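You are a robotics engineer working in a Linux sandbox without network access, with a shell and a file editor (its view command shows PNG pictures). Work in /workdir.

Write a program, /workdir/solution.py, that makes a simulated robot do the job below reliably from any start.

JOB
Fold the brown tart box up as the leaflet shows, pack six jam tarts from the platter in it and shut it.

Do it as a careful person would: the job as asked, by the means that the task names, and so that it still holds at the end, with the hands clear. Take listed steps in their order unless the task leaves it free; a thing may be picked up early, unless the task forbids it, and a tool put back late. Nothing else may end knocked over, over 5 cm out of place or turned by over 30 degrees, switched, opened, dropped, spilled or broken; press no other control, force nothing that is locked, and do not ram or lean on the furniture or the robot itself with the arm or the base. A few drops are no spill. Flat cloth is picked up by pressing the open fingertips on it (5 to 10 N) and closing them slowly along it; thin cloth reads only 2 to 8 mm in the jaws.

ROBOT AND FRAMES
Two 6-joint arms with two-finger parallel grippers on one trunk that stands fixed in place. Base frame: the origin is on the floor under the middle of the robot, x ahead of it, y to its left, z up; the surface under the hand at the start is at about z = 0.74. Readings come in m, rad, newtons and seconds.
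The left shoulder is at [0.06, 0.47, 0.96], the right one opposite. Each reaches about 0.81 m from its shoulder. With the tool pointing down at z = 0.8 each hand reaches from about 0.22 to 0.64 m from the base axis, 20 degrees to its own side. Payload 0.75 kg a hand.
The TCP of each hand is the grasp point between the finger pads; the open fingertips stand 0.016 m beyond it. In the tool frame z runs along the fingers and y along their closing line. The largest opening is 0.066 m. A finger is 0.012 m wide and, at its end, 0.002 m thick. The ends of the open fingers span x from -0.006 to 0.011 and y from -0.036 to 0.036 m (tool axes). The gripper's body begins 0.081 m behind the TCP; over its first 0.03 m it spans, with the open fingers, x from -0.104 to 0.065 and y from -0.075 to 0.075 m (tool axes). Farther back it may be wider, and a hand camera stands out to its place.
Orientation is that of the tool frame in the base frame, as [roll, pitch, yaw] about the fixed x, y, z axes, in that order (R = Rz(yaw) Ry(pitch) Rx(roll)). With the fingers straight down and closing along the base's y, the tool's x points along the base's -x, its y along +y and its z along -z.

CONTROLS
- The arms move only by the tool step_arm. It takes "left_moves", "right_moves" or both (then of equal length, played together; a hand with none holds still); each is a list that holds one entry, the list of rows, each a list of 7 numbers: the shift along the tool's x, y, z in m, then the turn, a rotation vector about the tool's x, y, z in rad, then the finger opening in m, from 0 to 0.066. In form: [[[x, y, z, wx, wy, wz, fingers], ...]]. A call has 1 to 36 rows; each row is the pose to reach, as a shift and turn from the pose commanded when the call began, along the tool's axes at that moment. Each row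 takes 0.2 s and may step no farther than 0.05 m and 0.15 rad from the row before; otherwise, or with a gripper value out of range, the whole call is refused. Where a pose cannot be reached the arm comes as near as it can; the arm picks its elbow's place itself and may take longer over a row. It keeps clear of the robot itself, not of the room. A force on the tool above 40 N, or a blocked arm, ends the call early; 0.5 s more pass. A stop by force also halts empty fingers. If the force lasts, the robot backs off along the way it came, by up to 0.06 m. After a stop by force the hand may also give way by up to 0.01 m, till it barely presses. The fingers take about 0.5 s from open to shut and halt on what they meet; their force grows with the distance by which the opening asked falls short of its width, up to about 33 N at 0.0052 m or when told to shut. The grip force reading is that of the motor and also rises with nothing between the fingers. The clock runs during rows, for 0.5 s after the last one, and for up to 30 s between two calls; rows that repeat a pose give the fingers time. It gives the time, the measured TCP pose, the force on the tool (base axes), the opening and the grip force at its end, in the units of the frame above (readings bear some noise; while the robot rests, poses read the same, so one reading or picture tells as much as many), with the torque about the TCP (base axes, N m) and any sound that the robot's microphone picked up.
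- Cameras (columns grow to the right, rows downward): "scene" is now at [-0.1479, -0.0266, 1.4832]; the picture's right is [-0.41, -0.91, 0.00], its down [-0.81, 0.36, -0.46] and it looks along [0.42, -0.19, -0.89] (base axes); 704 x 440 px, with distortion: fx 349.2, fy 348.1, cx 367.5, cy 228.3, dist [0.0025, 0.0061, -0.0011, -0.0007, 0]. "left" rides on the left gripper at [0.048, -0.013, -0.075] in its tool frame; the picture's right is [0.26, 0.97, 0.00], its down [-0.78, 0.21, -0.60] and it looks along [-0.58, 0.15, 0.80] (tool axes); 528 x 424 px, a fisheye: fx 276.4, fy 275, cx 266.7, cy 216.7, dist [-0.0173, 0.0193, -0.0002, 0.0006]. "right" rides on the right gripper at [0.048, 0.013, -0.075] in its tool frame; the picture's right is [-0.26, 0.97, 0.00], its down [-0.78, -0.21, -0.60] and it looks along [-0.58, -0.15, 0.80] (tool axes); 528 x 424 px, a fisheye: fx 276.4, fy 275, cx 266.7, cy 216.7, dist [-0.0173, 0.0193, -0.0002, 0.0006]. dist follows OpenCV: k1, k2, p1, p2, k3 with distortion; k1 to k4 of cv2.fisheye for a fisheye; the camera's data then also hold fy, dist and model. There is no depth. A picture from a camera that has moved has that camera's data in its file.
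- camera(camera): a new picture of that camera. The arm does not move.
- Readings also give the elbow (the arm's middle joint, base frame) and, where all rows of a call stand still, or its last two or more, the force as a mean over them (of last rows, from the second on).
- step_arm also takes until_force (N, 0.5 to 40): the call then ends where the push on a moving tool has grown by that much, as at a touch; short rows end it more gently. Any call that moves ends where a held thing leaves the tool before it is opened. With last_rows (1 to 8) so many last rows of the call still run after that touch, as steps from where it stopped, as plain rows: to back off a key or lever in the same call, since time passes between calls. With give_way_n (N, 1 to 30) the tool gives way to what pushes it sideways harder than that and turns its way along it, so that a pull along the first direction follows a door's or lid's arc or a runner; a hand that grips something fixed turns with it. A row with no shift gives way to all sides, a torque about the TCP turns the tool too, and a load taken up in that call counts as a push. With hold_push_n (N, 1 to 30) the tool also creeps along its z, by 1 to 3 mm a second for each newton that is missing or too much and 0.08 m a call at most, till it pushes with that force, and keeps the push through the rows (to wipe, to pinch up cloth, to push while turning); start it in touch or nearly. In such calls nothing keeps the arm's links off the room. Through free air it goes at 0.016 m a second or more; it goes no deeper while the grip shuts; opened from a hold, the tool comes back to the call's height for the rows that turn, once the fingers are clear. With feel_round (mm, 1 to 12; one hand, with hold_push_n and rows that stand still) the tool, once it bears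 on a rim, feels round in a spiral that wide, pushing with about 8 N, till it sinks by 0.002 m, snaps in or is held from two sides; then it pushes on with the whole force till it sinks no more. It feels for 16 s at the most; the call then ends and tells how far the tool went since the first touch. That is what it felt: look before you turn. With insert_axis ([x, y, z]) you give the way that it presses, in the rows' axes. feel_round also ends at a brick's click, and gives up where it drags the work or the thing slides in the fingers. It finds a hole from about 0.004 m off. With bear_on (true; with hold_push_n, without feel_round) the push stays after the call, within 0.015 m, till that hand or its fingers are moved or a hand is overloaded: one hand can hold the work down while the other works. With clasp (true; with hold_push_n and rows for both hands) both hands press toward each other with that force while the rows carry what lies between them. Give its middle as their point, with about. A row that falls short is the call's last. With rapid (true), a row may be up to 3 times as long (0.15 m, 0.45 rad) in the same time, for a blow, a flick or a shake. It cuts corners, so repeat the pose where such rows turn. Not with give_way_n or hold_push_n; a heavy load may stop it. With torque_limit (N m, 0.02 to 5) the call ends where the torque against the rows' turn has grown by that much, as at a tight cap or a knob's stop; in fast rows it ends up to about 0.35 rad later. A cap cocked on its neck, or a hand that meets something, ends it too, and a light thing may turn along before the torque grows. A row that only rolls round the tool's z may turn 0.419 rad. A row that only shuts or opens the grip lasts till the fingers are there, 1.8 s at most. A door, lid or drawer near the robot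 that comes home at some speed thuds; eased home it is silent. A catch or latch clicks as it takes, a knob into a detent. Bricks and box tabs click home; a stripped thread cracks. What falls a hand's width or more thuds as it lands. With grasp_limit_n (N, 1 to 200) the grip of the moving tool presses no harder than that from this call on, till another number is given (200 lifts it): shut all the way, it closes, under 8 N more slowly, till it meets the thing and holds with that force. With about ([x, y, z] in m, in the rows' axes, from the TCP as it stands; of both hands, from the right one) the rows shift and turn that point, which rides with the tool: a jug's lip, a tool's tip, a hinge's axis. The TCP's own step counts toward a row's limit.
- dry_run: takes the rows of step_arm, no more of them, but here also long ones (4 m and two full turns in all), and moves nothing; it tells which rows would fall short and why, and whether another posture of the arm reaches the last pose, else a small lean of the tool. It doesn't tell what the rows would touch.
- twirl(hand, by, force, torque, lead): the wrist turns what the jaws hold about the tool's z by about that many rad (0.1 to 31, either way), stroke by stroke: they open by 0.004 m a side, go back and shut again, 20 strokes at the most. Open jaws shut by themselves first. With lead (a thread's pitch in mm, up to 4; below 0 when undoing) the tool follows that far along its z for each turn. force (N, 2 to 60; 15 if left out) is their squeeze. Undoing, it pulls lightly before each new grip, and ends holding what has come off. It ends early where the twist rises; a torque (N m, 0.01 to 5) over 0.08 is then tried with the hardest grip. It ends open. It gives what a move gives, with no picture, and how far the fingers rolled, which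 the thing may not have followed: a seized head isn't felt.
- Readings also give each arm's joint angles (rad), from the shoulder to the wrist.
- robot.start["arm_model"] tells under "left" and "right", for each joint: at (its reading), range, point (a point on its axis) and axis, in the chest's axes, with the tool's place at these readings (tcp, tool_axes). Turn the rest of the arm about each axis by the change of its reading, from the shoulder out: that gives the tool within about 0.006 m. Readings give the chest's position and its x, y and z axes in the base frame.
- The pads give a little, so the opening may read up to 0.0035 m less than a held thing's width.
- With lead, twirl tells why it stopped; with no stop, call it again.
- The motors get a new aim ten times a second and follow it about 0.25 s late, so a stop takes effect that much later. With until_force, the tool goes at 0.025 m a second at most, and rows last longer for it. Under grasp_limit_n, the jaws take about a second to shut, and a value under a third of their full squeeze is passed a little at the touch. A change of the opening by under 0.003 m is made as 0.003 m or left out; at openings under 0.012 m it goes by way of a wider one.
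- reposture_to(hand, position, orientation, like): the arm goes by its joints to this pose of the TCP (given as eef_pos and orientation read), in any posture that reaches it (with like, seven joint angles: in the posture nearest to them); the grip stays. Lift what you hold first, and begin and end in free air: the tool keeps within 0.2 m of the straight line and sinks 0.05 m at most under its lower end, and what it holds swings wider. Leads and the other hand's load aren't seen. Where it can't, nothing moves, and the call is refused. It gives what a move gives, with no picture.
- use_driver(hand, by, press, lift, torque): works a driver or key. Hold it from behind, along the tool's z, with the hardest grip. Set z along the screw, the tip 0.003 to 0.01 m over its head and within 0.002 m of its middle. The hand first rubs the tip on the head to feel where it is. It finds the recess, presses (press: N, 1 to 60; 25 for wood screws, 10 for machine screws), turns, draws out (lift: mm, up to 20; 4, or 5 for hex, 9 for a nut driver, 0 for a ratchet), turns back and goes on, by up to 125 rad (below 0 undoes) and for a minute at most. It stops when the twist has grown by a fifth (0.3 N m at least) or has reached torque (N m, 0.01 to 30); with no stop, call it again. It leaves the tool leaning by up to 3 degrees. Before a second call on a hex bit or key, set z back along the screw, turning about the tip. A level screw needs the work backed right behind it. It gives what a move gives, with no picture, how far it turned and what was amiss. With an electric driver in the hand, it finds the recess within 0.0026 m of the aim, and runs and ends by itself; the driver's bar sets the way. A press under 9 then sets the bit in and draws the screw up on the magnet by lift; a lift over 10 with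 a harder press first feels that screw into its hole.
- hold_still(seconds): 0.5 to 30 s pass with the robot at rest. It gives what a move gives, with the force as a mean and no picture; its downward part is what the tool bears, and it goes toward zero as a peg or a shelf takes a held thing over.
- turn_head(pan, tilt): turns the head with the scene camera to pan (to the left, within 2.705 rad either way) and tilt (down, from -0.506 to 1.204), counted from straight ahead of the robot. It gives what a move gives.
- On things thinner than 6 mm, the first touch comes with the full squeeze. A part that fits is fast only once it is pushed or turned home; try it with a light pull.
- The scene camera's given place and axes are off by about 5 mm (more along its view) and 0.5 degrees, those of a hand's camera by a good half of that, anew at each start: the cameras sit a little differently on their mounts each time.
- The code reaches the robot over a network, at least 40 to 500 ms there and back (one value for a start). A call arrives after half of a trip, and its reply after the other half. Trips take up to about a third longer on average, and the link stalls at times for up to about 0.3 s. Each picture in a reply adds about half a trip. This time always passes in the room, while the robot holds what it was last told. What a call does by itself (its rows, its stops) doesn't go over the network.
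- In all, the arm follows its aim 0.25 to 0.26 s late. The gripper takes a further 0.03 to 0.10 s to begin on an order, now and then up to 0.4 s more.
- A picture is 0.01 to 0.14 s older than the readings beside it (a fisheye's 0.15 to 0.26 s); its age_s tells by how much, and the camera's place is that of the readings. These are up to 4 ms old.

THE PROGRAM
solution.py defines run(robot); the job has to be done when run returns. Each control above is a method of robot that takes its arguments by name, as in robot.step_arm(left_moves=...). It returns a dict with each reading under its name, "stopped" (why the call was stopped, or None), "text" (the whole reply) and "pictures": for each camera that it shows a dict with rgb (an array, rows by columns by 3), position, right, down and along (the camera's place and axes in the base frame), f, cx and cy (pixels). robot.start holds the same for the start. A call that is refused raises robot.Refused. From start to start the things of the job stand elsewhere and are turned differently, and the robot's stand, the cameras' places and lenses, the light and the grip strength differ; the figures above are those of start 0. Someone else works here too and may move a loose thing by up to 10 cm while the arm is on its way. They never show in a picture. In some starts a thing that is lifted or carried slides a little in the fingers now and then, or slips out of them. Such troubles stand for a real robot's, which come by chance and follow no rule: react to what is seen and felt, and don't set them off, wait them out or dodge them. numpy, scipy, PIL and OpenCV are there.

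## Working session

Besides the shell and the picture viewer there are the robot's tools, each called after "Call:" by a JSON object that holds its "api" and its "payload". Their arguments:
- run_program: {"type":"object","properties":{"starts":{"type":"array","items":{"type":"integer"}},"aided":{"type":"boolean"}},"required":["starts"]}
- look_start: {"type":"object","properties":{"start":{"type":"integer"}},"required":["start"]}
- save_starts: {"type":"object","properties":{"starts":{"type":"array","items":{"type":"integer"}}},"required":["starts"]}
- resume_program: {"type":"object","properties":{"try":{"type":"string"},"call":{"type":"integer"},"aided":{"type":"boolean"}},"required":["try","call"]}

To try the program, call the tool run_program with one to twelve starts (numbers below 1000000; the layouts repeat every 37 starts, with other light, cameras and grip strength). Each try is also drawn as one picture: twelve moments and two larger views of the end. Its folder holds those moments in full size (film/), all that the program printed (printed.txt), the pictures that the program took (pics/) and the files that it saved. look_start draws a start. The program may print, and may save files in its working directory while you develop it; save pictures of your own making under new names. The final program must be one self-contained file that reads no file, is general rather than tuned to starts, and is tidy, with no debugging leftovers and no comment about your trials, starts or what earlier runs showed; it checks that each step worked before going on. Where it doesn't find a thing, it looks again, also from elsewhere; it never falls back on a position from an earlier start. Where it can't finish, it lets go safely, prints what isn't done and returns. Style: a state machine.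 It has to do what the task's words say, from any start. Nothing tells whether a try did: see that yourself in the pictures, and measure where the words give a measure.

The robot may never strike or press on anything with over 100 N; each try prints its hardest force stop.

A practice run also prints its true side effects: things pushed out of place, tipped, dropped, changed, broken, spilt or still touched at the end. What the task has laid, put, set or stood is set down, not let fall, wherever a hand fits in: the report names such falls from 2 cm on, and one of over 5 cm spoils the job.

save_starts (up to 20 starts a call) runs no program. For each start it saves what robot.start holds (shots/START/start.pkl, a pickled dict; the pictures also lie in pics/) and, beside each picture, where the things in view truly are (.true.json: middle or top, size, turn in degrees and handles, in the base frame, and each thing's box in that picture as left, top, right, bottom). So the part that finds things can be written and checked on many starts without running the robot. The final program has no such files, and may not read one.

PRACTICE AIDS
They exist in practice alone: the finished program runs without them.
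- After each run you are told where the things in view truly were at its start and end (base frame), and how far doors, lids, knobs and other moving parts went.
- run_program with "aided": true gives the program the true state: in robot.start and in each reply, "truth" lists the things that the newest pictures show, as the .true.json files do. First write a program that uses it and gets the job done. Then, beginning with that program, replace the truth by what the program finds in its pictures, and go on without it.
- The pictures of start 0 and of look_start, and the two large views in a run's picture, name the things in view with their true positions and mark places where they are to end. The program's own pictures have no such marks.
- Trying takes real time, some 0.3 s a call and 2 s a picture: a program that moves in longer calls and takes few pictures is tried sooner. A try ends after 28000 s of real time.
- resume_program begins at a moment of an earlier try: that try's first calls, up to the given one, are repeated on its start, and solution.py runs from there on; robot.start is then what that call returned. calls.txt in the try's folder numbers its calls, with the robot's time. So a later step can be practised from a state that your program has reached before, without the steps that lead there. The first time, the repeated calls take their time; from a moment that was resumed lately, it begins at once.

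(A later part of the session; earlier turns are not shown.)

```bash
cd /workdir; cat src/e_*.py
```

```text
# ---------------------------------------------------------------- the estimate

SCENE = slice(0, 6)
OFFSETS = {"left": slice(6, 12), "right": slice(20, 26)}
FLEX = {"left": slice(12, 14), "right": slice(26, 28)}
MOUNT = {"left": slice(14, 20), "right": slice(28, 34)}
BOX = slice(34, 37)                         # x, y and yaw
ANGLE = {name: BOX.stop + i for i, name in enumerate(FOLDS)}
STATES = BOX.stop + len(FOLDS)
JITTER = np.array([0.5 * MM] * 3 + [0.15 * DEG] * 3)        # what the model misses of a hand camera's pose
# The outline of a finger's end as the hand's camera sees it: tool x and z, in the plane of its pad.
FINGER_BESIDE_CAMERA = np.array([(19.2, -11.5), (9.3, 16.2), (-1.0, 16.3), (-2.4, 2.8)]) * MM
FINGER_ACROSS = np.array([(14.6, -1.3), (9.3, 16.2), (-1.0, 16.3), (-3.7, 4.1)]) * MM


class Estimate:
    """A Kalman filter over the cameras' and joints' errors, the box's pose and its folds."""

    def __init__(self):
        self.x = np.zeros(STATES)
        spread = np.full(STATES, 0.3 * DEG)
        spread[SCENE] = [6 * MM] * 3 + [0.6 * DEG] * 3
        for hand in HANDS:
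            spread[OFFSETS[hand]] = np.array([1.5, 1, 1, 4, 2, 2]) * DEG
            spread[FLEX[hand]] = 0.05 * DEG
            self.x[FLEX[hand]] = np.array([0.01, -0.12]) * DEG
            spread[MOUNT[hand]] = [2.5 * MM] * 3 + [0.3 * DEG] * 3
        self.cov = np.diag(spread ** 2)
        self.last_seen = self.angles

    def joint_error(self, hand, q):
        error = self.x[OFFSETS[hand]].copy()
        error[1:3] += self.x[FLEX[hand]] * gravity_torque(hand, q)[1:3]
        return error

    def true_joints(self, hand, reading):
        return reading + self.joint_error(hand, reading)

    def reading_for(self, hand, q):
        return q - self.joint_error(hand, q - self.x[OFFSETS[hand]])

    def place_camera(self, picture, jitter=np.zeros(6)):
        """Sets the picture's true pose; returns how its shift and turn follow the states."""
        follow = np.zeros((6, STATES))
        eye, axes = picture.mount
        if picture.camera == "scene":
            eye, axes = eye + self.x[SCENE][:3], rot(self.x[SCENE][3:]) @ axes
            follow[:, SCENE] = np.eye(6)
        else:
            hand = picture.camera
            tcp, tool, points, joint_axes = chain(hand, self.true_joints(hand, picture.joints))
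            mount = self.x[MOUNT[hand]]
            eye, axes = tcp + tool @ (eye + mount[:3]), tool @ rot(mount[3:]) @ axes
            jacobian = np.r_[cross(joint_axes, eye - points).T, joint_axes.T]
            follow[:, OFFSETS[hand]] = jacobian
            follow[:, FLEX[hand]] = (jacobian * gravity_torque(hand, picture.joints))[:, 1:3]
            follow[:, MOUNT[hand]] = np.kron(np.eye(2), tool)
        picture.eye, picture.axes = eye + jitter[:3], rot(jitter[3:]) @ axes
        return follow

    def fit_fingers(self, picture, width):
        """Learns how a hand's camera sits from where it sees the fingertips; returns how many it saw."""
        hand, mount = picture.camera, MOUNT[picture.camera]
        found = 0
        for side, outline in ((-SIDE[hand], FINGER_BESIDE_CAMERA), (SIDE[hand], FINGER_ACROSS)):
            corners = np.insert(outline, 1, side * width / 2, axis=1)

            def seen(error):
                picture.eye, picture.axes = picture.mount[0] + error[:3], rot(error[3:]) @ picture.mount[1]
                return picture.project(corners)

            pixels = seen(self.x[mount])
            along = np.linspace(0.1, 0.9, 9)[:, None]
            points = np.concatenate([a + (b - a) * along for a, b in zip(pixels, pixels[1:])])
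            normals = np.repeat(unit(np.diff(pixels, axis=0))[:, ::-1] * [1, -1], len(along), axis=0)
            normals *= np.sign(((points - (pixels[0] + pixels[3]) / 2) * normals).sum(1))[:, None]
            shift, score = np.zeros(2), 0
            for reach, step, layer, most in ((28, 1, picture.light, 0.7), (1.5, 0.15, np.exp(picture.light), 255)):
                grid = shift + np.array(list(itertools.product(np.arange(-reach, reach + step / 2, step), repeat=2)))
                spots = points + grid[:, None]
                scores = np.clip(read_map(layer, spots + step ** 0.2 * 1.4 * normals)
                                 - read_map(layer, spots - step ** 0.2 * 1.4 * normals), 0, most).mean(1)
                shift, score = grid[scores.argmax()], score or scores.max()
            if score < 0.55:
                continue
            jacobian = np.zeros((2, STATES))
            jacobian[:, mount] = np.column_stack([(seen(self.x[mount] + 1e-5 * e) - pixels)[1:3].mean(0) / 1e-5
                                                  for e in np.eye(6)])
            gain = self.cov @ jacobian.T @ np.linalg.inv(jacobian @ self.cov @ jacobian.T + 0.7 ** 2 * np.eye(2))
            self.x += gain @ shift
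            self.cov -= gain @ jacobian @ self.cov
            found += 1
        self.place_camera(picture)
        return found

    @property
    def place(self):
        """The box's x, y and yaw."""
        return self.x[BOX].copy()

    @property
    def angles(self):
        """The folds in degrees."""
        return {name: self.x[ANGLE[name]] / DEG for name in FOLDS}

    def doubt(self, fold):
        return np.sqrt(self.cov[ANGLE[fold], ANGLE[fold]]) / DEG

    def poses(self):
        return panel_poses(table_frame(self.place), self.angles)

    def forget(self, index, value, spread):
        self.x[index] = value
        self.cov[index, :] = self.cov[:, index] = 0
        self.cov[index, index] = spread ** 2

    def expect(self, fold, angle, spread):
        self.forget(ANGLE[fold], angle * DEG, spread * DEG)

    def doubt_folds(self):
        """After a step has gone wrong, its folds may be anywhere between what was seen and what was expected."""
        for fold, angle in self.angles.items():
            seen = self.last_seen[fold]
            self.expect(fold, (angle + seen) / 2, abs(angle - seen) / 3 + max(self.doubt(fold), 2))

    def put_box(self, place, spread):
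        for k, value, s in zip(range(BOX.start, BOX.stop), place, (spread, spread, 4 * spread)):
            self.forget(k, value, s)

    def loosen_box(self, spread):
        self.cov[BOX, BOX] += np.diag([spread, spread, 4 * spread]) ** 2


# ---------------------------------------------------------------- fitting the box to pictures

class Sight:
    """The box's edges as one picture should show them."""

    def __init__(self, estimate, picture, panels=NAMES, jitter=np.zeros(6)):
        self.picture, self.follow = picture, estimate.place_camera(picture, jitter)
        self.poses, self.origin = estimate.poses(), table_frame(estimate.place)[0]
        bend = np.r_[np.pi, estimate.x[BOX.stop:]][EDGE_FOLD]
        index = np.flatnonzero(np.isin(EDGE_PANEL, [NAMES.index(name) for name in panels]) & (bend > 25 * DEG))
        turn, shift = (np.array([self.poses[name][k] for name in NAMES])[EDGE_PANEL[index]] for k in (0, 1))
        middle = np.einsum("nij,nj->ni", turn, EDGE_POINT[index]) + shift
        outward = np.einsum("nij,nj->ni", turn, EDGE_NORMAL[index])
        side = np.sign(((picture.eye - middle) * turn[:, :, 2]).sum(1))[:, None]
        face, bend = turn[:, :, 2] * side, bend[index, None]
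        valley = (EDGE_FOLD[index, None] > 0) & (side > 0)
        points = middle + HALF_CARD * (face - valley * np.tan(np.minimum(bend, 2.1) / 2) * outward)
        corner = np.where(valley, points, middle + HALF_CARD * (np.cos(bend) * face + np.sin(bend) * outward))
        distance = np.linalg.norm(points - picture.eye, axis=1)
        pixels = picture.project(points)
        along = picture.project(points + cross(outward, face) * MM) - pixels
        normal = unit(along)[:, ::-1] * [1, -1]
        scale = ((picture.project(points + outward * MM) - pixels) * normal).sum(1)
        normal *= np.sign(scale)[:, None]
        rim = np.clip(((picture.project(corner) - pixels) * normal).sum(1), 0, 14)
        seen = (abs(scale) > 0.1 * picture.focal[0] * MM / distance) & (read_map(picture.inside, pixels) > 0.99)
        seen &= first_hit(self.poses, picture.eye, unit(points - picture.eye)) > distance - 2 * MM
        self.index, self.points, self.pixels, self.along, self.normal, self.rim, self.distance = (
            part[seen] for part in (index, points, pixels, along, normal, rim, distance))
        beyond = picture.rays(self.pixels + self.normal * (self.rim + 2.5)[:, None])
        self.outline = np.isinf(first_hit(self.poses, picture.eye, beyond))
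        self.crease = EDGE_FOLD[self.index] > 0
        # Points that lie close together in the picture, or on one long edge, tell little more than one would.
        numbers = EDGE_NUMBER[self.index]
        self.weight = (np.minimum(1, np.linalg.norm(self.along, axis=1) * 1.5)
                       / np.sqrt(np.maximum(1, np.bincount(numbers)[numbers] / 8))
                       * np.where(self.crease & ~self.outline, 0.5, 1))

    def jacobian(self):
        """How far each point moves along its normal, in pixels, per state and per jitter of the camera."""
        slope = np.stack([((self.picture.project(self.points + 1e-5 * e) - self.pixels) * self.normal).sum(1) / 1e-5
                          for e in np.eye(3)], 1)
        by_camera = -np.c_[slope, cross(self.points - self.picture.eye, slope)]
        jacobian = by_camera @ self.follow
        jacobian[:, BOX] = np.c_[slope[:, :2], cross(self.points - self.origin, slope)[:, 2]]
        for fold in FOLDS:
            (r, t), panel = self.poses[fold], PANELS[fold]
            rows = np.isin(EDGE_PANEL[self.index], [NAMES.index(name) for name in carried_by(fold)])
            jacobian[rows, ANGLE[fold]] = cross(self.points[rows] - t - r @ panel.pivot, slope[rows]) @ r @ panel.axis
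        return jacobian, by_camera

    def evidence(self, offsets):
        """How much the picture speaks for (up to 1) or against each edge point at offsets along its normal."""
        picture, rim = self.picture, self.rim[:, None]

        def at(layer, outward):
            spots = self.pixels[:, None] + self.normal[:, None] * (offsets + outward)[..., None]
            return sum(read_map(layer, spots + self.along[:, None] * k) for k in (-2.2, 0, 2.2)) / 3

        inner, outer = at(picture.card, -2.0), at(picture.card, rim + 1.5)
        colour = np.minimum(at(picture.card, rim - 1.5), inner + 0.2) - outer
        light = (abs(at(picture.light, -1.2) - at(picture.light, np.minimum(1.2, rim / 2)))
                 + abs(at(picture.light, np.maximum(rim - 1.2, rim / 2)) - at(picture.light, rim + 1.2))) / 0.35
        light = light / np.hypot(1, light / 1.2) * ramp(inner, 0.25, 0.6)
        strength = np.where(self.outline[:, None], 1.2 * colour + 0.25 * light,
                            np.maximum(0.8 * light * ramp(outer, 0.1, 0.5), 0.5 * colour))
        clear = np.minimum(at(picture.clear, -2.0), at(picture.clear, rim + 2)) > 0.9
        return (np.clip(strength, 0, 1.3) - 0.25 - 0.4 * at(picture.table, -3.0)) * clear


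def spread_of(jacobian, cov):
    return np.sqrt(np.maximum(((jacobian @ cov) * jacobian).sum(1), 0))


class Fit:
    """Finds the box and its folds in pictures, near what is expected, and updates the estimate."""

    def __init__(self, estimate, pictures):
        self.estimate, self.pictures = estimate, pictures
        self.prior = estimate.x.copy(), estimate.cov.copy()
        self.doubt = estimate.cov.copy()        # how far off the estimate may still be
        self.search_pose()
        for fold in FOLDS:
            if self.doubt[ANGLE[fold], ANGLE[fold]] > (2.4 * DEG) ** 2:
                self.search_fold(fold)
        self.search_pose()
        self.refine()

    def undo(self):
        self.estimate.x, self.estimate.cov = (part.copy() for part in self.prior)

    def search_pose(self, reach=70):
        """Tries a grid over the three ways in which the box as a whole may be farthest off."""
        sights = [Sight(self.estimate, picture) for picture in self.pictures]
        jacobian = np.vstack([sight.jacobian()[0] for sight in sights])
        weight = np.concatenate([sight.weight for sight in sights])
        if len(weight) < 12:
            return
        evidence = np.vstack([sight.evidence(np.arange(-reach, reach + 1.0)[None]) for sight in sights])
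        values, vectors = np.linalg.eigh(self.doubt[:BOX.stop, :BOX.stop])
        root = np.pad(vectors * np.sqrt(np.maximum(values, 0)), ((0, len(FOLDS)), (0, 0)))
        ways = root @ np.linalg.svd(jacobian @ root * weight[:, None], full_matrices=False)[2][:3].T
        ticks = np.linspace(-3.6, 3.6, 19)
        self.doubt -= (1 - 0.25 ** 2) * ways @ ways.T
        blur = np.hypot(0.7, spread_of(jacobian, self.doubt))
        likely = np.zeros(evidence.shape, np.float32)
        for width in 2.0 ** np.arange(-0.5, 5, 0.5):
            rows = blur > width / 1.2
            if rows.any():
                smooth = cv2.GaussianBlur(np.exp(2.5 * evidence[rows]), (2 * int(3 * width) + 1, 1), width)
                likely[rows] = np.log(smooth) * weight[rows, None]
        grid = np.array(list(itertools.product(ticks, repeat=3)))
        columns = np.clip(np.rint(jacobian @ ways @ grid.T) + reach, 0, 2 * reach).astype(int)
        score = np.take_along_axis(likely, columns, 1).sum(0) - 0.8 * (grid ** 2).sum(1)
        self.estimate.x += ways @ grid[score.argmax()]

    def search_fold(self, fold):
        """Tries one fold at angles around the expected one."""
        estimate, k = self.estimate, ANGLE[fold]
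        expected, spread = estimate.x[k], np.sqrt(self.doubt[k, k])
        step = max(2 * DEG, spread / 4)
        self.doubt[k, :] = self.doubt[:, k] = 0
        self.doubt[k, k] = (0.4 * step) ** 2
        scores = {}
        for angle in np.arange(max(expected - 3.4 * spread, min(expected, 0) - 4 * DEG), expected + 3.5 * spread, step):
            estimate.x[k], scores[angle] = angle, -0.3 * ((angle - expected) / spread) ** 2
            for picture in self.pictures:
                sight = Sight(estimate, picture, carried_by(fold))
                blur = np.hypot(0.6, spread_of(sight.jacobian()[0], self.doubt))[:, None]
                ticks = np.linspace(-2, 2, 11)
                likely = np.exp(2.5 * sight.evidence(blur * ticks)) @ unit(np.exp(-ticks ** 2 / 4)) ** 2
                scores[angle] += np.log(likely) @ sight.weight / 2.5
        estimate.x[k] = max(scores, key=scores.get)
        self.doubt[k, k] = (0.7 * step) ** 2

    def refine(self, rounds=6):
        """Gauss-Newton steps toward the nearest edges, in narrowing windows."""
        estimate, count = self.estimate, len(self.pictures)
        jitter = np.concatenate([JITTER * (0.3 if p.camera == "scene" else 1) for p in self.pictures])
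        prior_x = np.r_[self.prior[0], 0 * jitter]
        prior_information = np.linalg.inv(block_diag(self.prior[1], np.diag(jitter ** 2)))
        x = np.r_[estimate.x, 0 * jitter]
        for k in range(rounds):
            self.sights, parts = [], []
            for i, picture in enumerate(self.pictures):
                sight = Sight(estimate, picture, jitter=x[STATES + 6 * i:][:6])
                jacobian, by_camera = sight.jacobian()
                window = np.clip(2.5 * spread_of(jacobian, self.doubt) * 0.6 ** k, 2.0 + 2.0 * 0.6 ** k, 30)
                ticks = np.linspace(-1, 1, int(np.clip(5 * window.max(initial=0), 21, 121)))
                evidence = sight.evidence(ticks * window[:, None])
                best = (evidence - 0.2 * ticks ** 2).argmax(1)
                sight.strength = evidence[np.arange(len(best)), best] * (abs(ticks[best]) < 1)
                noise = np.hypot(0.5, 0.4 * MM * picture.focal[0] / sight.distance)
                parts.append((np.c_[jacobian, np.kron(np.eye(count)[i], by_camera)], ticks[best] * window, window,
                              ramp(sight.strength, 0.05, 0.4) * sight.weight ** 2 / 2 / noise ** 2))
                self.sights.append(sight)
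            jacobian, miss, window, weight = (np.concatenate(part) for part in zip(*parts))
            step = np.zeros(len(x))
            for _ in range(4):
                robust = weight / (1 + ((miss - jacobian @ step) / (0.4 * window)) ** 2) ** 2
                information = prior_information + jacobian.T @ (jacobian * robust[:, None])
                step = np.linalg.solve(information, jacobian.T @ (robust * miss) + prior_information @ (prior_x - x))
            x += step
            estimate.x = x[:STATES].copy()
        cov = np.linalg.inv(information)[:STATES, :STATES]
        estimate.cov = (cov + cov.T) / 2

    def agreement(self, panels=NAMES):
        """For each picture, the share of those panels' visible outline that it bears out; NaN if it shows too little."""
        shares = []
        for sight in self.sights:
            rows = sight.outline & (sight.strength != 0) & np.isin(np.take(NAMES, EDGE_PANEL[sight.index]), panels)
            shares.append((sight.strength[rows] > 0.15).mean() if rows.sum() > 10 else np.nan)
        return np.array(shares)


def search_box(estimate, picture, reach=0.15, turn=0.7):
    """Looks for the box, folded as it is, farther from where it was; returns the best place."""
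    sight, place = Sight(estimate, picture), estimate.place
    edge = np.flatnonzero(sight.outline)[::2]
    evidence = ((picture.card - picture.table) * picture.clear).astype(np.float32)
    rays = [picture.rays(sight.pixels[edge] + sight.normal[edge] * offset) for offset in (-4, 5)]
    inner, outer = (picture.eye + ray * sight.distance[edge, None] - sight.origin for ray in rays)
    best = (-np.inf, place)
    for scale in (1, 0.15):
        ticks, centre = np.linspace(-reach, reach, 31 if scale == 1 else 13) * scale, best[1]
        origins = np.array([(centre[0] + dx, centre[1] + dy, TABLE_Z) for dx in ticks for dy in ticks])
        for yaw in centre[2] + np.linspace(-turn, turn, 21 if scale == 1 else 9) * scale:
            scores = [read_map(evidence, picture.project(origins[:, None] + points @ rot_z(yaw - place[2]).T)).sum(1)
                      for points in (inner, outer)]
            k = (scores[0] - scores[1]).argmax()
            best = max(best, ((scores[0] - scores[1])[k], np.r_[origins[k, :2], yaw]), key=lambda option: option[0])
    return best[1]
```

```bash
cd /workdir; cat src/f_*.py src/g_*.py
```

```text
# ---------------------------------------------------------------- moving the arms

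OPEN = 0.066
TIP = 0.016                                 # the fingertips beyond the TCP
SAG = np.array([0, 0.145, 0.13, 0.65, 0.5, 0]) * DEG            # per N m of weight
GIVE = np.array([0.6, 0.145, 0.13, 0.65, 0.5, 2.5]) * DEG       # per N m of load
PLAY = np.array([0.3, 0.22, 0.28, 0.13, 0.12, 0.28]) * DEG      # half the dead band of friction
PLAY_BY_LOAD = np.array([0, 0.065, 0.05, 0, 0, 0]) * DEG
MOST_ROWS = 36


class Trouble(Exception):
    """A step didn't work."""


class Slip(Trouble):
    """Fingertips slid off what they pressed on."""


def follow(hand, q, poses):
    """The joints for poses in a row, from a posture on; None where one is out of reach."""
    result = []
    for position, axes in poses:
        q = inverse(hand, position, axes, q)
        if joint_margin(q) < 0:
            return None
        result.append(q)
    return result


def line(start, end, step=0.03, turn=0.1):
    """Poses along a straight line between two poses, without the first."""
    (p0, r0), (p1, r1) = start, end
    spin = rotvec(r0.T @ r1)
    count = max(1, int(np.ceil(max(np.linalg.norm(p1 - p0) / step, np.linalg.norm(spin) / turn) - 1e-6)))
    return [(p0 + (p1 - p0) * k / count, r0 @ rot(spin * k / count)) for k in range(1, count + 1)]


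def swing(hand, start, end):
    """Joints along a straight line between two postures, without the first."""
    poses = [forward(hand, start + (end - start) * t) for t in np.linspace(0, 1, 13)]
    pace = max(max(np.linalg.norm(b[0] - a[0]) / 0.042, np.linalg.norm(rotvec(a[1].T @ b[1])) / 0.13)
               for a, b in zip(poses, poses[1:]))
    count = max(1, int(np.ceil(max(12 * pace, abs(end - start).max() / 0.2))))
    return [start + (end - start) * k / count for k in range(1, count + 1)]


class Arm:
    """What is known of one arm: readings, the pose it aims at, and the command that gets it there."""

    def __init__(self, hand, estimate, reply):
        self.hand, self.estimate = hand, estimate
        self.read(reply)
        self.grip = OPEN
        self.slack = np.zeros(6)        # where the joints stand in their dead bands
        self.bias = np.zeros(6)         # what the model of sag and friction misses here
        self.aim = self.joints.copy()
        self.command = self.joints - SAG * gravity_torque(hand, self.joints)

    def read(self, reply):
        hand = self.hand
        self.tool_reading = (np.array(reply[hand + "_eef_pos"]),
                             Rotation.from_euler("xyz", reply[hand + "_orientation"]).as_matrix())
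        rough = np.delete(reply[hand + "_joint angles"], 2)
        fine = inverse(hand, *self.tool_reading, rough)
        self.joints = fine if abs(fine - rough).max() < 0.005 else rough
        self.force = np.array(reply.get(hand + "_mean force", reply[hand + "_ft_force"]))
        self.torque = np.array(reply[hand + "_torque"])
        self.width = reply[hand + "_grip_width"]
        self.squeeze = reply[hand + "_gripper_force"]

    @property
    def true_joints(self):
        return self.estimate.true_joints(self.hand, self.joints)

    @property
    def pose(self):
        """Where the TCP truly is."""
        return forward(self.hand, self.true_joints)

    @property
    def aimed_joints(self):
        return self.estimate.true_joints(self.hand, self.aim)

    @property
    def aimed_pose(self):
        return forward(self.hand, self.aimed_joints)

    def restart(self):
        """After a stop the robot takes the place it has got to as its command."""
        self.aim, self.slack = self.joints.copy(), np.zeros(6)
        self.command = self.joints - SAG * gravity_torque(self.hand, self.joints) + self.bias

    def commands(self, path):
        """Commands, with sag and friction made up for, for a list of (true joints, opening, push)."""
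        result, last = [], self.command
        for q, grip, push in path:
            aim = self.estimate.reading_for(self.hand, q)
            load = gravity_torque(self.hand, aim)
            band = PLAY + PLAY_BY_LOAD * abs(load)
            if np.isscalar(push) and push:
                self.slack *= 0.7
            else:
                self.slack = np.clip(self.slack + 8 * (aim - self.aim), -band, band)
            self.bias *= np.exp(-abs(aim - self.aim).max() / 0.8)
            self.aim, self.grip = aim, self.grip if grip is None else float(np.clip(grip, 0, OPEN))
            tcp, tool, points, joint_axes = chain(self.hand, q)
            effort = cross(joint_axes, tcp + TIP * tool[:, 2] - points) @ (-push * EZ if np.isscalar(push) else push)
            command = aim - SAG * load + GIVE * effort + self.slack + self.bias
            (p0, r0), (p1, r1) = forward(self.hand, last), forward(self.hand, command)
            count = int(max(np.linalg.norm(p1 - p0) / 0.046, np.linalg.norm(rotvec(r0.T @ r1)) / 0.14)) + 1
            result += [(last + (command - last) * k / count, self.grip) for k in range(1, count + 1)]
            last = command
        return result

    def correct(self):
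        """Learns from how far the joints are off their aims; only for an arm that touches nothing."""
        error = self.aim - self.joints
        band = PLAY + PLAY_BY_LOAD * abs(gravity_torque(self.hand, self.aim))
        off = abs(error) > np.array([0.05, 0.05, 0.07, 0.15, 0.12, 0.25]) * DEG
        onward = self.slack * np.sign(error) > 0.8 * band
        self.bias = np.clip(self.bias + off * error * np.where(onward, 1.0, 0.5), -1.5 * DEG, 1.5 * DEG)
        self.slack = np.where(off, np.sign(error) * band, self.slack)

    def rows(self, commands):
        position, axes = forward(self.hand, self.command)
        result = []
        for q, grip in commands:
            p, r = forward(self.hand, q)
            result.append([*map(float, axes.T @ (p - position)), *map(float, rotvec(axes.T @ r)), grip])
        self.command = commands[-1][0]
        return [result]


class Rig:
    """The robot: both arms, the cameras and the estimate that they feed."""

    def __init__(self, robot):
        self.robot = robot
        self.estimate = Estimate()
        self.arms = {hand: Arm(hand, self.estimate, robot.start) for hand in HANDS}
        self.heard = ""
        self.stops = 0
        table, card = bench_palette(Picture("scene", robot.start["pictures"]["scene"]))
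        tables = {camera: bench_palette(Picture(camera, data))[0] for camera, data in robot.start["pictures"].items()}
        self.palettes = {camera: (own, own + card - table) for camera, own in tables.items()}

    def take(self, reply):
        for arm in self.arms.values():
            arm.read(reply)
        self.heard += reply["text"]
        return reply

    def play(self, paths, rest=0, **options):
        """Plays paths of one or both hands together.  Returns why the robot stopped, if it did."""
        paths = {hand: self.arms[hand].commands(path + path[-1:] * rest) for hand, path in paths.items()}
        length = max(len(path) for path in paths.values())
        paths = {hand: path + path[-1:] * (length - len(path)) for hand, path in paths.items()}
        first = 0
        while first < length:
            count = self.rows_that_fit(paths, first, length)
            moves = {hand + "_moves": self.arms[hand].rows(path[first:first + count])
                     for hand, path in paths.items()}
            reply = self.take(self.robot.step_arm(**moves, **options))
            if reply["stopped"] or "out of reach" in reply["text"]:
                self.stops += 1
                for hand in HANDS if reply["stopped"] else paths:
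                    self.arms[hand].restart()
                return reply["stopped"] or "out of reach"
            first += count
        return None

    @staticmethod
    def rows_that_fit(paths, first, length):
        count = min(MOST_ROWS, length - first)
        for hand, path in paths.items():
            start = forward(hand, path[first][0])[1]
            for k in range(count):
                if np.linalg.norm(rotvec(start.T @ forward(hand, path[first + k][0])[1])) > 2.5:
                    count = k
                    break
        return count

    def settle(self, hand, within=0.8 * MM, tries=4):
        """Brings a free hand to its aim."""
        arm = self.arms[hand]
        for _ in range(tries):
            if np.linalg.norm(arm.pose[0] - arm.aimed_pose[0]) < within:
                return
            arm.correct()
            if self.play({hand: [(arm.aimed_joints, None, 0)]}, rest=1):
                return

    def reposture(self, hand, q):
        """Goes to a posture by the joints, which also makes the command known exactly."""
        arm = self.arms[hand]
        arm.bias[:] = 0
        command = arm.commands([(q, None, 0)])[-1][0]
        position, axes = forward(hand, command)
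        self.take(self.robot.reposture_to(
            hand=hand, position=position.tolist(), like=np.insert(command, 2, 0).tolist(),
            orientation=Rotation.from_matrix(axes).as_euler("xyz").tolist()))
        arm.command = command

    def picture(self, camera):
        data = self.robot.camera(camera=camera)["pictures"][camera]
        if camera == "scene":
            picture = Picture(camera, data)
        else:
            arm = self.arms[camera]
            picture = Picture(camera, data, arm.joints, arm.tool_reading)
        picture.sort_colours(self.palettes[camera])
        self.estimate.place_camera(picture)
        return picture

    def turn_head(self, toward):
        """Turns the scene camera to a spot on the table."""
        pan = float(np.arctan2(toward[1], toward[0] + 0.15))
        tilt = float(np.arctan2(0.74, np.hypot(toward[1], toward[0] + 0.15)))
        self.take(self.robot.turn_head(pan=pan, tilt=min(tilt, 1.2)))

# ---------------------------------------------------------------- keeping clear

def lattice(low, high, spacing=25):
    """Points (m) over the faces of a block that is given in mm."""
    ticks = [np.linspace(a, b, int(abs(b - a) / spacing) + 2) for a, b in zip(low, high)]
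    points = np.array(list(itertools.product(*ticks)))
    return points[((points == low) | (points == high)).any(1)] * MM


HAND_BODY = np.vstack([lattice((-21, -76, -99), (28, 76, -76)), lattice((-40, -28, -135), (10, 28, -99), 40),
                       lattice((-115, -22, -135), (-62, 22, -95)), lattice((42, -23, -92), (63, 23, -71), 50),
                       lattice((-25, -30, -215), (25, 30, -160), 60)])
FINGER = np.array([(x0 + (x1 - x0) * t, y0 + (y1 - y0) * t, 16.2 - 68.2 * t) for t in (0, 0.15, 0.3, 0.5, 0.75, 1)
                   for x0, x1 in ((-1, -29), (9.3, 26)) for y0, y1 in ((0, 4), (3, 26))]) * MM
TIP_CENTRE = np.array([4.15, 0, 16.2]) * MM
LINK_RADIUS = 0.035


def hand_points(position, axes, width):
    finger = FINGER + [0, width / 2, 0]
    return position + np.vstack([finger, finger * [1, -1, 1], HAND_BODY]) @ axes.T


def arm_points(hand, q, width):
    """Points over the hand and along the links, and how thick the arm is at each."""
    position, axes, joints, _ = chain(hand, q)
    links = np.vstack([np.linspace(joints[1], joints[2], 5)[2:], np.linspace(joints[2], joints[3], 8)])
    points = np.vstack([hand_points(position, axes, width), links])
    return points, LINK_RADIUS * (np.arange(len(points)) >= len(points) - len(links))


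class Block:
    """An obstacle."""

    def __init__(self, centre, axes, half):
        self.centre, self.axes, self.half = np.asarray(centre, float), axes, np.asarray(half, float)

    def distance(self, points):
        beyond = abs((points - self.centre) @ self.axes) - self.half
        return np.linalg.norm(np.maximum(beyond, 0), axis=-1) + np.minimum(beyond.max(-1), 0)


class Tart:
    """A tart that stands at a spot, as an obstacle."""

    def __init__(self, spot):
        self.spot = spot

    def distance(self, points):
        offset = points - self.spot - TART_HEIGHT / 2 * EZ
        beyond = np.stack([np.hypot(offset[..., 0], offset[..., 1]) - TART_RADIUS,
                           abs(offset[..., 2]) - TART_HEIGHT / 2], -1)
        return np.linalg.norm(np.maximum(beyond, 0), axis=-1) + np.minimum(beyond.max(-1), 0)


TABLE = Block((0, 0, TABLE_Z - 0.5), np.eye(3), (2, 2, 0.5))
SHOULDER_PLATE = Block((-0.115, 0, 0.832), np.eye(3), (0.3, 0.65, 0.013))


def box_blocks(poses):
    blocks = []
    for name, (r, t) in poses.items():
        low, high = PANELS[name].outline.min(0), PANELS[name].outline.max(0)
        blocks.append(Block(t + r @ [*(low + high) / 2, 0], r, [*(high - low) / 2, HALF_CARD]))
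    return blocks


def box_points(poses):
    """Points along the edges of the box's panels."""
    return np.vstack([EDGE_POINT[EDGE_PANEL == i][::3] @ poses[name][0].T + poses[name][1]
                      for i, name in enumerate(NAMES)])


def clearance(hand, postures, width, blocks, other=None):
    """For each posture, how near the arm comes to the blocks, to the other arm and, fingers apart, to the table."""
    arms = [arm_points(hand, q, w) for q, w in zip(postures, np.broadcast_to(width, len(postures)))]
    points, thick = np.array([a[0] for a in arms]), arms[0][1]
    gaps = np.min([block.distance(points) for block in blocks], axis=0)
    body = slice(2 * len(FINGER), None)
    gaps[:, body] = np.minimum(gaps[:, body], points[:, body, 2] - TABLE_Z)
    if other is not None:
        apart, nearest = cKDTree(other[0]).query(points)
        gaps = np.minimum(gaps, apart - other[1][nearest] - 0.012)
    return (gaps - thick).min(1)


def find_route(hand, start, goal, width, blocks, other):
    """A free way between two postures: direct, or drawn back or raised at the ends, or by way of a rest pose."""
    def lead_outs(q):
        position, axes = forward(hand, q)
        ways = [[]]
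        for shift in (-0.05 * axes[:, 2], 0.07 * EZ, 0.07 * EZ - 0.05 * axes[:, 2], 0.16 * EZ,
                      0.14 * EZ - 0.08 * unit((position - shoulder(hand)) * [1, 1, 0])):
            way = follow(hand, q, line((position, axes), (position + shift, axes), 0.04))
            if way is not None and abs(np.diff([q] + way, axis=0)).max() < 0.5:
                ways.append(way)
        return ways

    ends = clearance(hand, [start, goal], width, blocks, other)
    high = [inverse(hand, np.array([x, SIDE[hand] * y, 1.06]), DOWN) for x, y in ((0.33, 0.4), (0.3, 0.2))]
    routes = []
    for out, back, via in itertools.product(lead_outs(start), lead_outs(goal), [None] + high):
        a, b = ([start] + out)[-1], ([goal] + back)[-1]
        stops = [a, b] if via is None else [a, np.r_[via[:3], (a[3] + b[3]) / 2, via[4], (a[5] + b[5]) / 2], b]
        length = len(out) + len(back) + 9 * abs(np.diff(stops, axis=0)).max(1).sum()
        routes.append((length, out, stops, ([goal] + back)[-2::-1] if back else []))
    routes.sort(key=lambda route: route[0])
    for berth, (_, out, stops, back) in itertools.product((0.03, 0.015), routes):
        route = out + [q for a, b in zip(stops, stops[1:]) for q in swing(hand, a, b)] + back
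        growth = np.arange(len(route)) * berth / 7.5
        needed = np.minimum(berth, np.minimum(ends[0] + growth, ends[1] + growth[::-1]) - 0.002)
        if (clearance(hand, route, width, blocks, other) > needed).all():
            return route
    raise Trouble(f"the {hand} hand finds no free way")
```

```bash
cd /workdir; cat src/h_*.py src/i_*.py
```

```text
# ---------------------------------------------------------------- holds
# A hold is a place of the hand in the box's frame: in mm and degrees, with z counted from the table.

PIN = 32            # the push that pins the card to the table; friction in the joints takes about 12 N of it
FIRM = 200          # the hardest grip
REACH = 0.597       # from the shoulder to the wrist
BASE = table_frame((0, 0, 0))


def sind(angle):
    return np.sin(angle * DEG)


def cosd(angle):
    return np.cos(angle * DEG)


def heading(angle):
    return np.array([cosd(angle), sind(angle)])


def steps(start, end, size):
    """Even steps from one value to another, without the first."""
    return np.linspace(start, end, max(1, int(np.ceil(abs(end - start) / size - 1e-9))) + 1)[1:]


def blend(start, end, count):
    """Even steps from one row of values to another, both included."""
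    return np.linspace(np.array(start, float), np.array(end, float), count + 1)


class Hold:
    def __init__(self, point, along, closing, width, finger=0, grip=None, push=0):
        """`point` is the end of the pad ahead (1) or behind (-1) along `closing`, or the middle (0).

        `grip` is the opening asked for, if not `width`; `push` is a force, or just its downward part."""
        self.axes = tool_axes(np.asarray(along, float), np.asarray(closing, float))
        self.middle = np.asarray(point, float) - finger * width / 2 * self.axes[:, 1]
        self.width = width
        self.grip = width if grip is None else grip
        self.push = push

    def pose(self, frame, turned):
        axes = frame[1] @ self.axes * [turned, turned, 1]
        return frame[0] + frame[1] @ self.middle * MM - axes @ TIP_CENTRE, axes

    def but(self, **changes):
        hold = copy.copy(self)
        vars(hold).update(changes)
        return hold

    def moved(self, shift):
        return self.but(middle=self.middle + shift)

    def drawn_back(self, distance):
        return self.moved(-distance * self.axes[:, 2]).but(push=0)

    def opened(self, width):
        return self.but(width=width, grip=width, push=0)

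    def swung(self, pivot, axis, angle):
        turn = rot(axis * angle * DEG)
        return self.but(axes=turn @ self.axes, middle=pivot + turn @ (self.middle - pivot))


class Seam:
    """The upright plane across a crease that lies on the table: u runs outward from the crease."""

    def __init__(self, x, y, out, length=0.0):
        self.origin, self.out, self.length = np.array([x, y, 0.0]), np.asarray(out, float), length

    def point(self, u, z):
        return self.origin + u * self.out + z * EZ

    def toward(self, angle):
        return cosd(angle) * self.out + sind(angle) * EZ

    def hold(self, u, z, lean, width, **options):
        """The inner fingertip at (u, z), with the hand leaning inward."""
        return Hold(self.point(u, z), self.toward(lean - 90), self.toward(lean), width, -1, **options)

    def on_flap(self, angle, radius, crease=None, **options):
        """The fingers shut on the faces of the flap, with their ends at a radius from the crease."""
        crease = self.point(0, 1.5) if crease is None else crease
        return Hold(crease + radius * self.toward(angle), -self.toward(angle), self.toward(angle - 90), 3,
                    grip=0, **options)


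def on_panel(name, angles, point, along, **options):
    """The fingers shut on the faces of a panel; the point and their direction are given as it lies flat."""
    r, t = panel_poses((np.zeros(3), np.eye(3)), angles)[name]
    return Hold(r @ point + t / MM, r @ along, r @ EZ, 3, grip=0, **options)


def side_hold(s, angle, y, lean, radius, **options):
    """The fingers shut on a side wall from above, the wrist leaning toward the front."""
    return on_panel(SIDES[s] + " side", {SIDES[s] + " side": angle}, (s * (SIDE_X + radius), y, 0),
                    (-s * cosd(lean), -sind(lean), 0), **options)


def leaning(out, side):
    """Axes for fingers that close along y, with the wrist leaning out over the front and toward the near side."""
    turn = rot(-out * DEG * EX)
    return -(cosd(side) * turn @ EZ - sind(side) * EX), turn @ EY


class Reach:
    """The holds that outline a piece of work for one hand, and the ways round that the hand may take."""

    def __init__(self, hand, holds, ways=(1, -1)):
        self.hand, self.holds, self.ways = hand, holds, ways

    def posture(self, frame, blocks, other=None, near=None, spare=0.0, gap=0.004):
        """The way round and the posture in which the hand gets through best: (score, turned, joints) or None."""
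        hand, best = self.hand, None
        for turned in self.ways:
            corners = [hold.pose(frame, turned) for hold in self.holds]
            if max(np.linalg.norm(p - WRIST_TO_TCP * r[:, 2] - shoulder(hand)) for p, r in corners) > REACH - spare:
                continue
            poses, widths = corners[:1], [self.holds[0].width * MM]
            for a, b, hold in zip(corners, corners[1:], self.holds[1:]):
                poses += line(a, b, 0.06, 0.18)
                widths += [hold.width * MM] * (len(poses) - len(widths))
            path = follow(hand, inverse(hand, *poses[0]), poses)
            if path is None or np.array(path)[:, 4].min() < 0.18 + 4 * spare:
                continue
            slack, room = min(map(joint_margin, path)), clearance(hand, path, widths, blocks, other).min()
            if slack > 0.04 + 4 * spare and room > gap + spare:
                score = min(slack, 0.3) + 10 * min(room, 0.035) - 0.1 * abs(np.array(path)[:, 3]).max()
                score -= 0 if near is None else 0.04 * abs(path[0] - near).max()
                if best is None or score > best[0]:
                    best = (score, turned, path[0])
        return best


class Choice:
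    """Ways to do one piece of work, the best first; each is a row of arguments for `reach_for`."""

    def __init__(self, reach_for, ways):
        self.ways, self.reaches = ways, [reach_for(*way) for way in ways]

    def posture(self, *arguments, **options):
        return next(filter(None, (reach.posture(*arguments, **options) for reach in self.reaches)), None)

    def pick(self, scene):
        """The way to take where the box stands now, and its reach."""
        options = list(zip(self.ways, self.reaches))
        return next((option for spare in (0.004, 0) for option in options
                     if option[1].posture(scene.frame, scene.obstacles, spare=spare)), options[0])


class Work:
    """One hand at one piece of work."""

    def __init__(self, scene, reach, frame=None, blocks=None):
        self.scene, self.rig, self.hand = scene, scene.rig, reach.hand
        self.arm = self.rig.arms[self.hand]
        self.frame = scene.frame if frame is None else frame
        blocks = scene.obstacles if blocks is None else blocks
        other = scene.other_arm(self.hand)
        best = (reach.posture(self.frame, blocks, other, self.arm.aimed_joints)
                or reach.posture(self.frame, blocks, other, self.arm.aimed_joints, gap=-0.004))
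        if best is None:
            raise Trouble(f"the {self.hand} hand can't work there")
        _, self.turned, self.posture = best
        self.last = reach.holds[0]

    @property
    def width(self):
        return self.arm.width / MM

    def fingertip(self, finger=0):
        """Where the end of a pad truly is."""
        position, axes = self.arm.pose
        tip = position + axes @ (TIP_CENTRE + finger * self.turned * self.arm.width / 2 * EY)
        return (tip - self.frame[0]) @ self.frame[1] / MM

    def approach(self, hold, look=True):
        """Travels to a hold in free air, and looks at the box from there."""
        goal = inverse(self.hand, *hold.pose(self.frame, self.turned), self.posture)
        self.scene.travel(self.hand, goal, hold.grip * MM)
        self.last = hold
        if look:
            self.look()

    def look(self, spread=2 * MM):
        self.scene.look(self.hand, spread)
        frame = self.scene.frame
        if np.linalg.norm(frame[0] - self.frame[0]) + 0.2 * np.linalg.norm(frame[1][0] - self.frame[1][0]) > 0.04:
            raise Trouble("the box isn't where it was")
        self.frame = frame

    def path(self, holds, step):
        poses, extras, last = [], [], self.arm.aimed_pose
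        for hold in holds:
            poses += line(last, hold.pose(self.frame, self.turned), step, 0.12)
            push = hold.push if np.isscalar(hold.push) else self.frame[1] @ hold.push
            extras += [(hold.grip * MM, push)] * (len(poses) - len(extras))
            last = poses[-1]
        joints = follow(self.hand, self.arm.aimed_joints, poses)
        if joints is None:
            raise Trouble(f"the {self.hand} hand can't reach its work")
        return [(q, *extra) for q, extra in zip(joints, extras)]

    def do(self, holds, squeeze=FIRM, rest=1, step=0.025):
        """Goes through the holds.  Returns False if it stopped because a held thing left the fingers."""
        stopped = self.rig.play({self.hand: self.path(holds, step)}, rest, grasp_limit_n=squeeze)
        self.last = holds[-1]
        if stopped and "left the tool" not in stopped:
            raise Trouble(f"the {self.hand} hand was stopped ({stopped})")
        return not stopped

    def carry(self, holds, squeeze=FIRM, rest=1, step=0.025):
        """Goes through holds in which the fingers have to keep what they hold."""
        if not self.do(holds, squeeze, rest, step):
            raise Trouble(f"the {self.hand} hand lost its hold")

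    def arrive(self, hold):
        """Goes to a hold that touches nothing, exactly."""
        self.do([hold])
        self.rig.settle(self.hand)

    def take_card(self, hold):
        """Shuts the fingers on a panel that stands between them."""
        self.do([hold.but(push=0)] * 4)
        if not 0.8 < self.width < 6:
            raise Trouble(f"the {self.hand} hand missed the card")

    def let_go(self, width=24, distance=70):
        hold = self.last.opened(width)
        ease = [self.last.but(push=self.last.push / 2), self.last.but(push=0)] if np.any(self.last.push) else []
        self.do(ease + [hold] * 3 + [hold.drawn_back(distance)], rest=2)

    def lift_off(self, distance=80):
        """Takes the push off fingertips that press on something, and draws them back."""
        self.do([self.last.but(push=self.last.push / 2), self.last.moved(4 * EZ).but(push=0),
                 self.last.moved(4 * EZ).drawn_back(distance)], rest=2)
# ---------------------------------------------------------------- what stands on the table

PARK = {hand: inverse(hand, np.array([0.30, 0.47 * SIDE[hand], 1.07]), DOWN) for hand in HANDS}
GAZES = ((0.42, -0.14), (0.42, -0.4), (0.42, 0.12))         # spots on the bench that the head turns to


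class Scene:
    """The box, the things around it, and the ways between them."""

    def __init__(self, robot):
        self.rig = Rig(robot)
        self.estimate = self.rig.estimate
        self.platter = self.leaflet = None
        self.tarts = []
        self.pushed = set()     # the things that have been pushed aside
        self.bench_from = (0.245, -0.72)        # the box is safe on the bench this near and this far to the right
        self.clamp = None       # the left hand's work while it holds the front wall together
        self.stage = None       # the stage of the work that the box has been placed for
        self.steady = None      # the left hand's work while it holds the box down, and the count of stops before it

    @property
    def frame(self):
        return table_frame(self.estimate.place)

    @property
    def angles(self):
        return self.estimate.angles

    @property
    def things(self):
        """What stands on the bench beside the box."""
        return ([thing for thing in (self.platter, self.leaflet) if thing]
                + [Tart(spot) for spot in self.tarts if not self.holds(spot)])

    @property
    def obstacles(self):
        return [SHOULDER_PLATE] + self.things + [Tart(spot) for spot in self.tarts if self.holds(spot)]

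    def holds(self, spot):
        """Whether a spot lies within the box."""
        return abs(self.in_box_frame(spot)[:2]).max() < 90

    def in_box_frame(self, point):
        origin, axes = self.frame
        return (point - origin) @ axes / MM

    def other_arm(self, hand):
        arm = self.rig.arms[OTHER[hand]]
        return arm_points(arm.hand, arm.true_joints, arm.width)

    def travel(self, hand, goal, grip=None):
        arm = self.rig.arms[hand]
        blocks = self.obstacles + [TABLE] + box_blocks(self.estimate.poses())
        route = find_route(hand, arm.aimed_joints, goal, max(arm.width, grip or 0), blocks, self.other_arm(hand))
        stopped = self.rig.play({hand: [(q, grip, 0) for q in route]}, rest=2, grasp_limit_n=FIRM)
        if stopped:
            raise Trouble(f"the {hand} hand was stopped on its way ({stopped})")

    def park(self, *hands):
        if "left" in hands:
            self.let_box_go()
        for hand in hands:
            if abs(self.rig.arms[hand].aimed_joints - PARK[hand]).max() > 0.2:
                self.travel(hand, PARK[hand], OPEN)

    def let_box_go(self):
        if self.steady:
            (work, _), self.steady = self.steady, None
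            work.lift_off(90)

    def withdraw(self):
        """Lets go of everything and draws both hands back, whatever they were doing."""
        self.steady = None
        for hand in HANDS[::-1]:
            arm = self.rig.arms[hand]
            position, axes = arm.pose
            if position[2] > TABLE_Z + 0.14 and arm.squeeze < 2:
                continue
            arm.aim = arm.joints.copy()
            grip = min(OPEN, arm.width + 0.018)
            path = [(arm.aimed_joints, grip, 0)] * 3
            for shift in (0.02 * EZ - 0.07 * axes[:, 2], -0.07 * axes[:, 2], 0.06 * EZ, 0.02 * EZ):
                way = follow(hand, arm.aimed_joints, line((position, axes), (position + shift, axes), 0.015))
                if way:
                    path += [(q, grip, 0) for q in way]
                    break
            for _ in range(2):
                if not self.rig.play({hand: path}, rest=2, grasp_limit_n=FIRM):
                    break
        for hand, arm in self.rig.arms.items():
            if arm.pose[0][2] > TABLE_Z + 0.06:
                self.rig.reposture(hand, arm.aimed_joints)

    def see_things(self, picture):
        """Places the platter, its tarts and the leaflet, as far as a picture shows them plainly."""
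        score, centre, yaw = find_platter(picture)
        if score > 0.55:
            self.platter = Block((*centre, TABLE_Z), rot_z(yaw), (*PLATTER_HALF, PLATTER_HEIGHT))
            spots = find_tarts(picture, centre - 0.17, centre + 0.17, TABLE_Z + PLATTER_HEIGHT)
            self.tarts = [spot for spot in spots if self.platter.distance(spot) < 0.005][:6]
        score, foot, yaw = find_leaflet(picture)
        if score > 0.25:
            axes, (width, height) = leaflet_axes(yaw), LEAFLET_SIZE
            self.leaflet = Block((*foot, TABLE_Z) + axes @ (0.045, 0, height / 2), axes,
                                 (0.05, width / 2 + 0.005, height / 2 + 0.005))

    def look(self, hand=None, spread=2 * MM):
        """Brings the box's place and folds up to date; it may have been pushed by about `spread`."""
        self.estimate.loosen_box(spread)
        pictures = [self.rig.picture(camera) for camera in ("scene", hand) if camera]
        fit = self.match(pictures)
        for gaze in GAZES:
            if fit:
                break
            self.withdraw()
            self.park(*HANDS)
            self.rig.turn_head(gaze)
            fit = self.match([self.rig.picture("scene")])
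            self.rig.turn_head(GAZES[0])
            if fit and hand:
                raise Trouble("the box was out of sight")
        if not fit:
            raise Trouble("the box can't be found")
        self.estimate.last_seen = self.angles
        return fit

    def match(self, pictures):
        """Fits the box where it is expected, or else where the scene picture shows it; None if neither does."""
        estimate = self.estimate
        near = Fit(estimate, pictures)
        if len(pictures) > 1 and near.agreement()[1] < 0.5:
            near.undo()
            near = Fit(estimate, pictures[:1])
        if near.agreement()[0] > 0.75:
            return near
        found_near = estimate.x, estimate.cov
        near.undo()
        estimate.put_box(search_box(estimate, pictures[0]), 5 * MM)
        far = Fit(estimate, pictures)
        if far.agreement()[0] > max(0.6, np.nan_to_num(near.agreement()[0]) + 0.1):
            return far
        if near.agreement()[0] > 0.5:
            estimate.x, estimate.cov = found_near
            return near
        near.undo()
        return None
```

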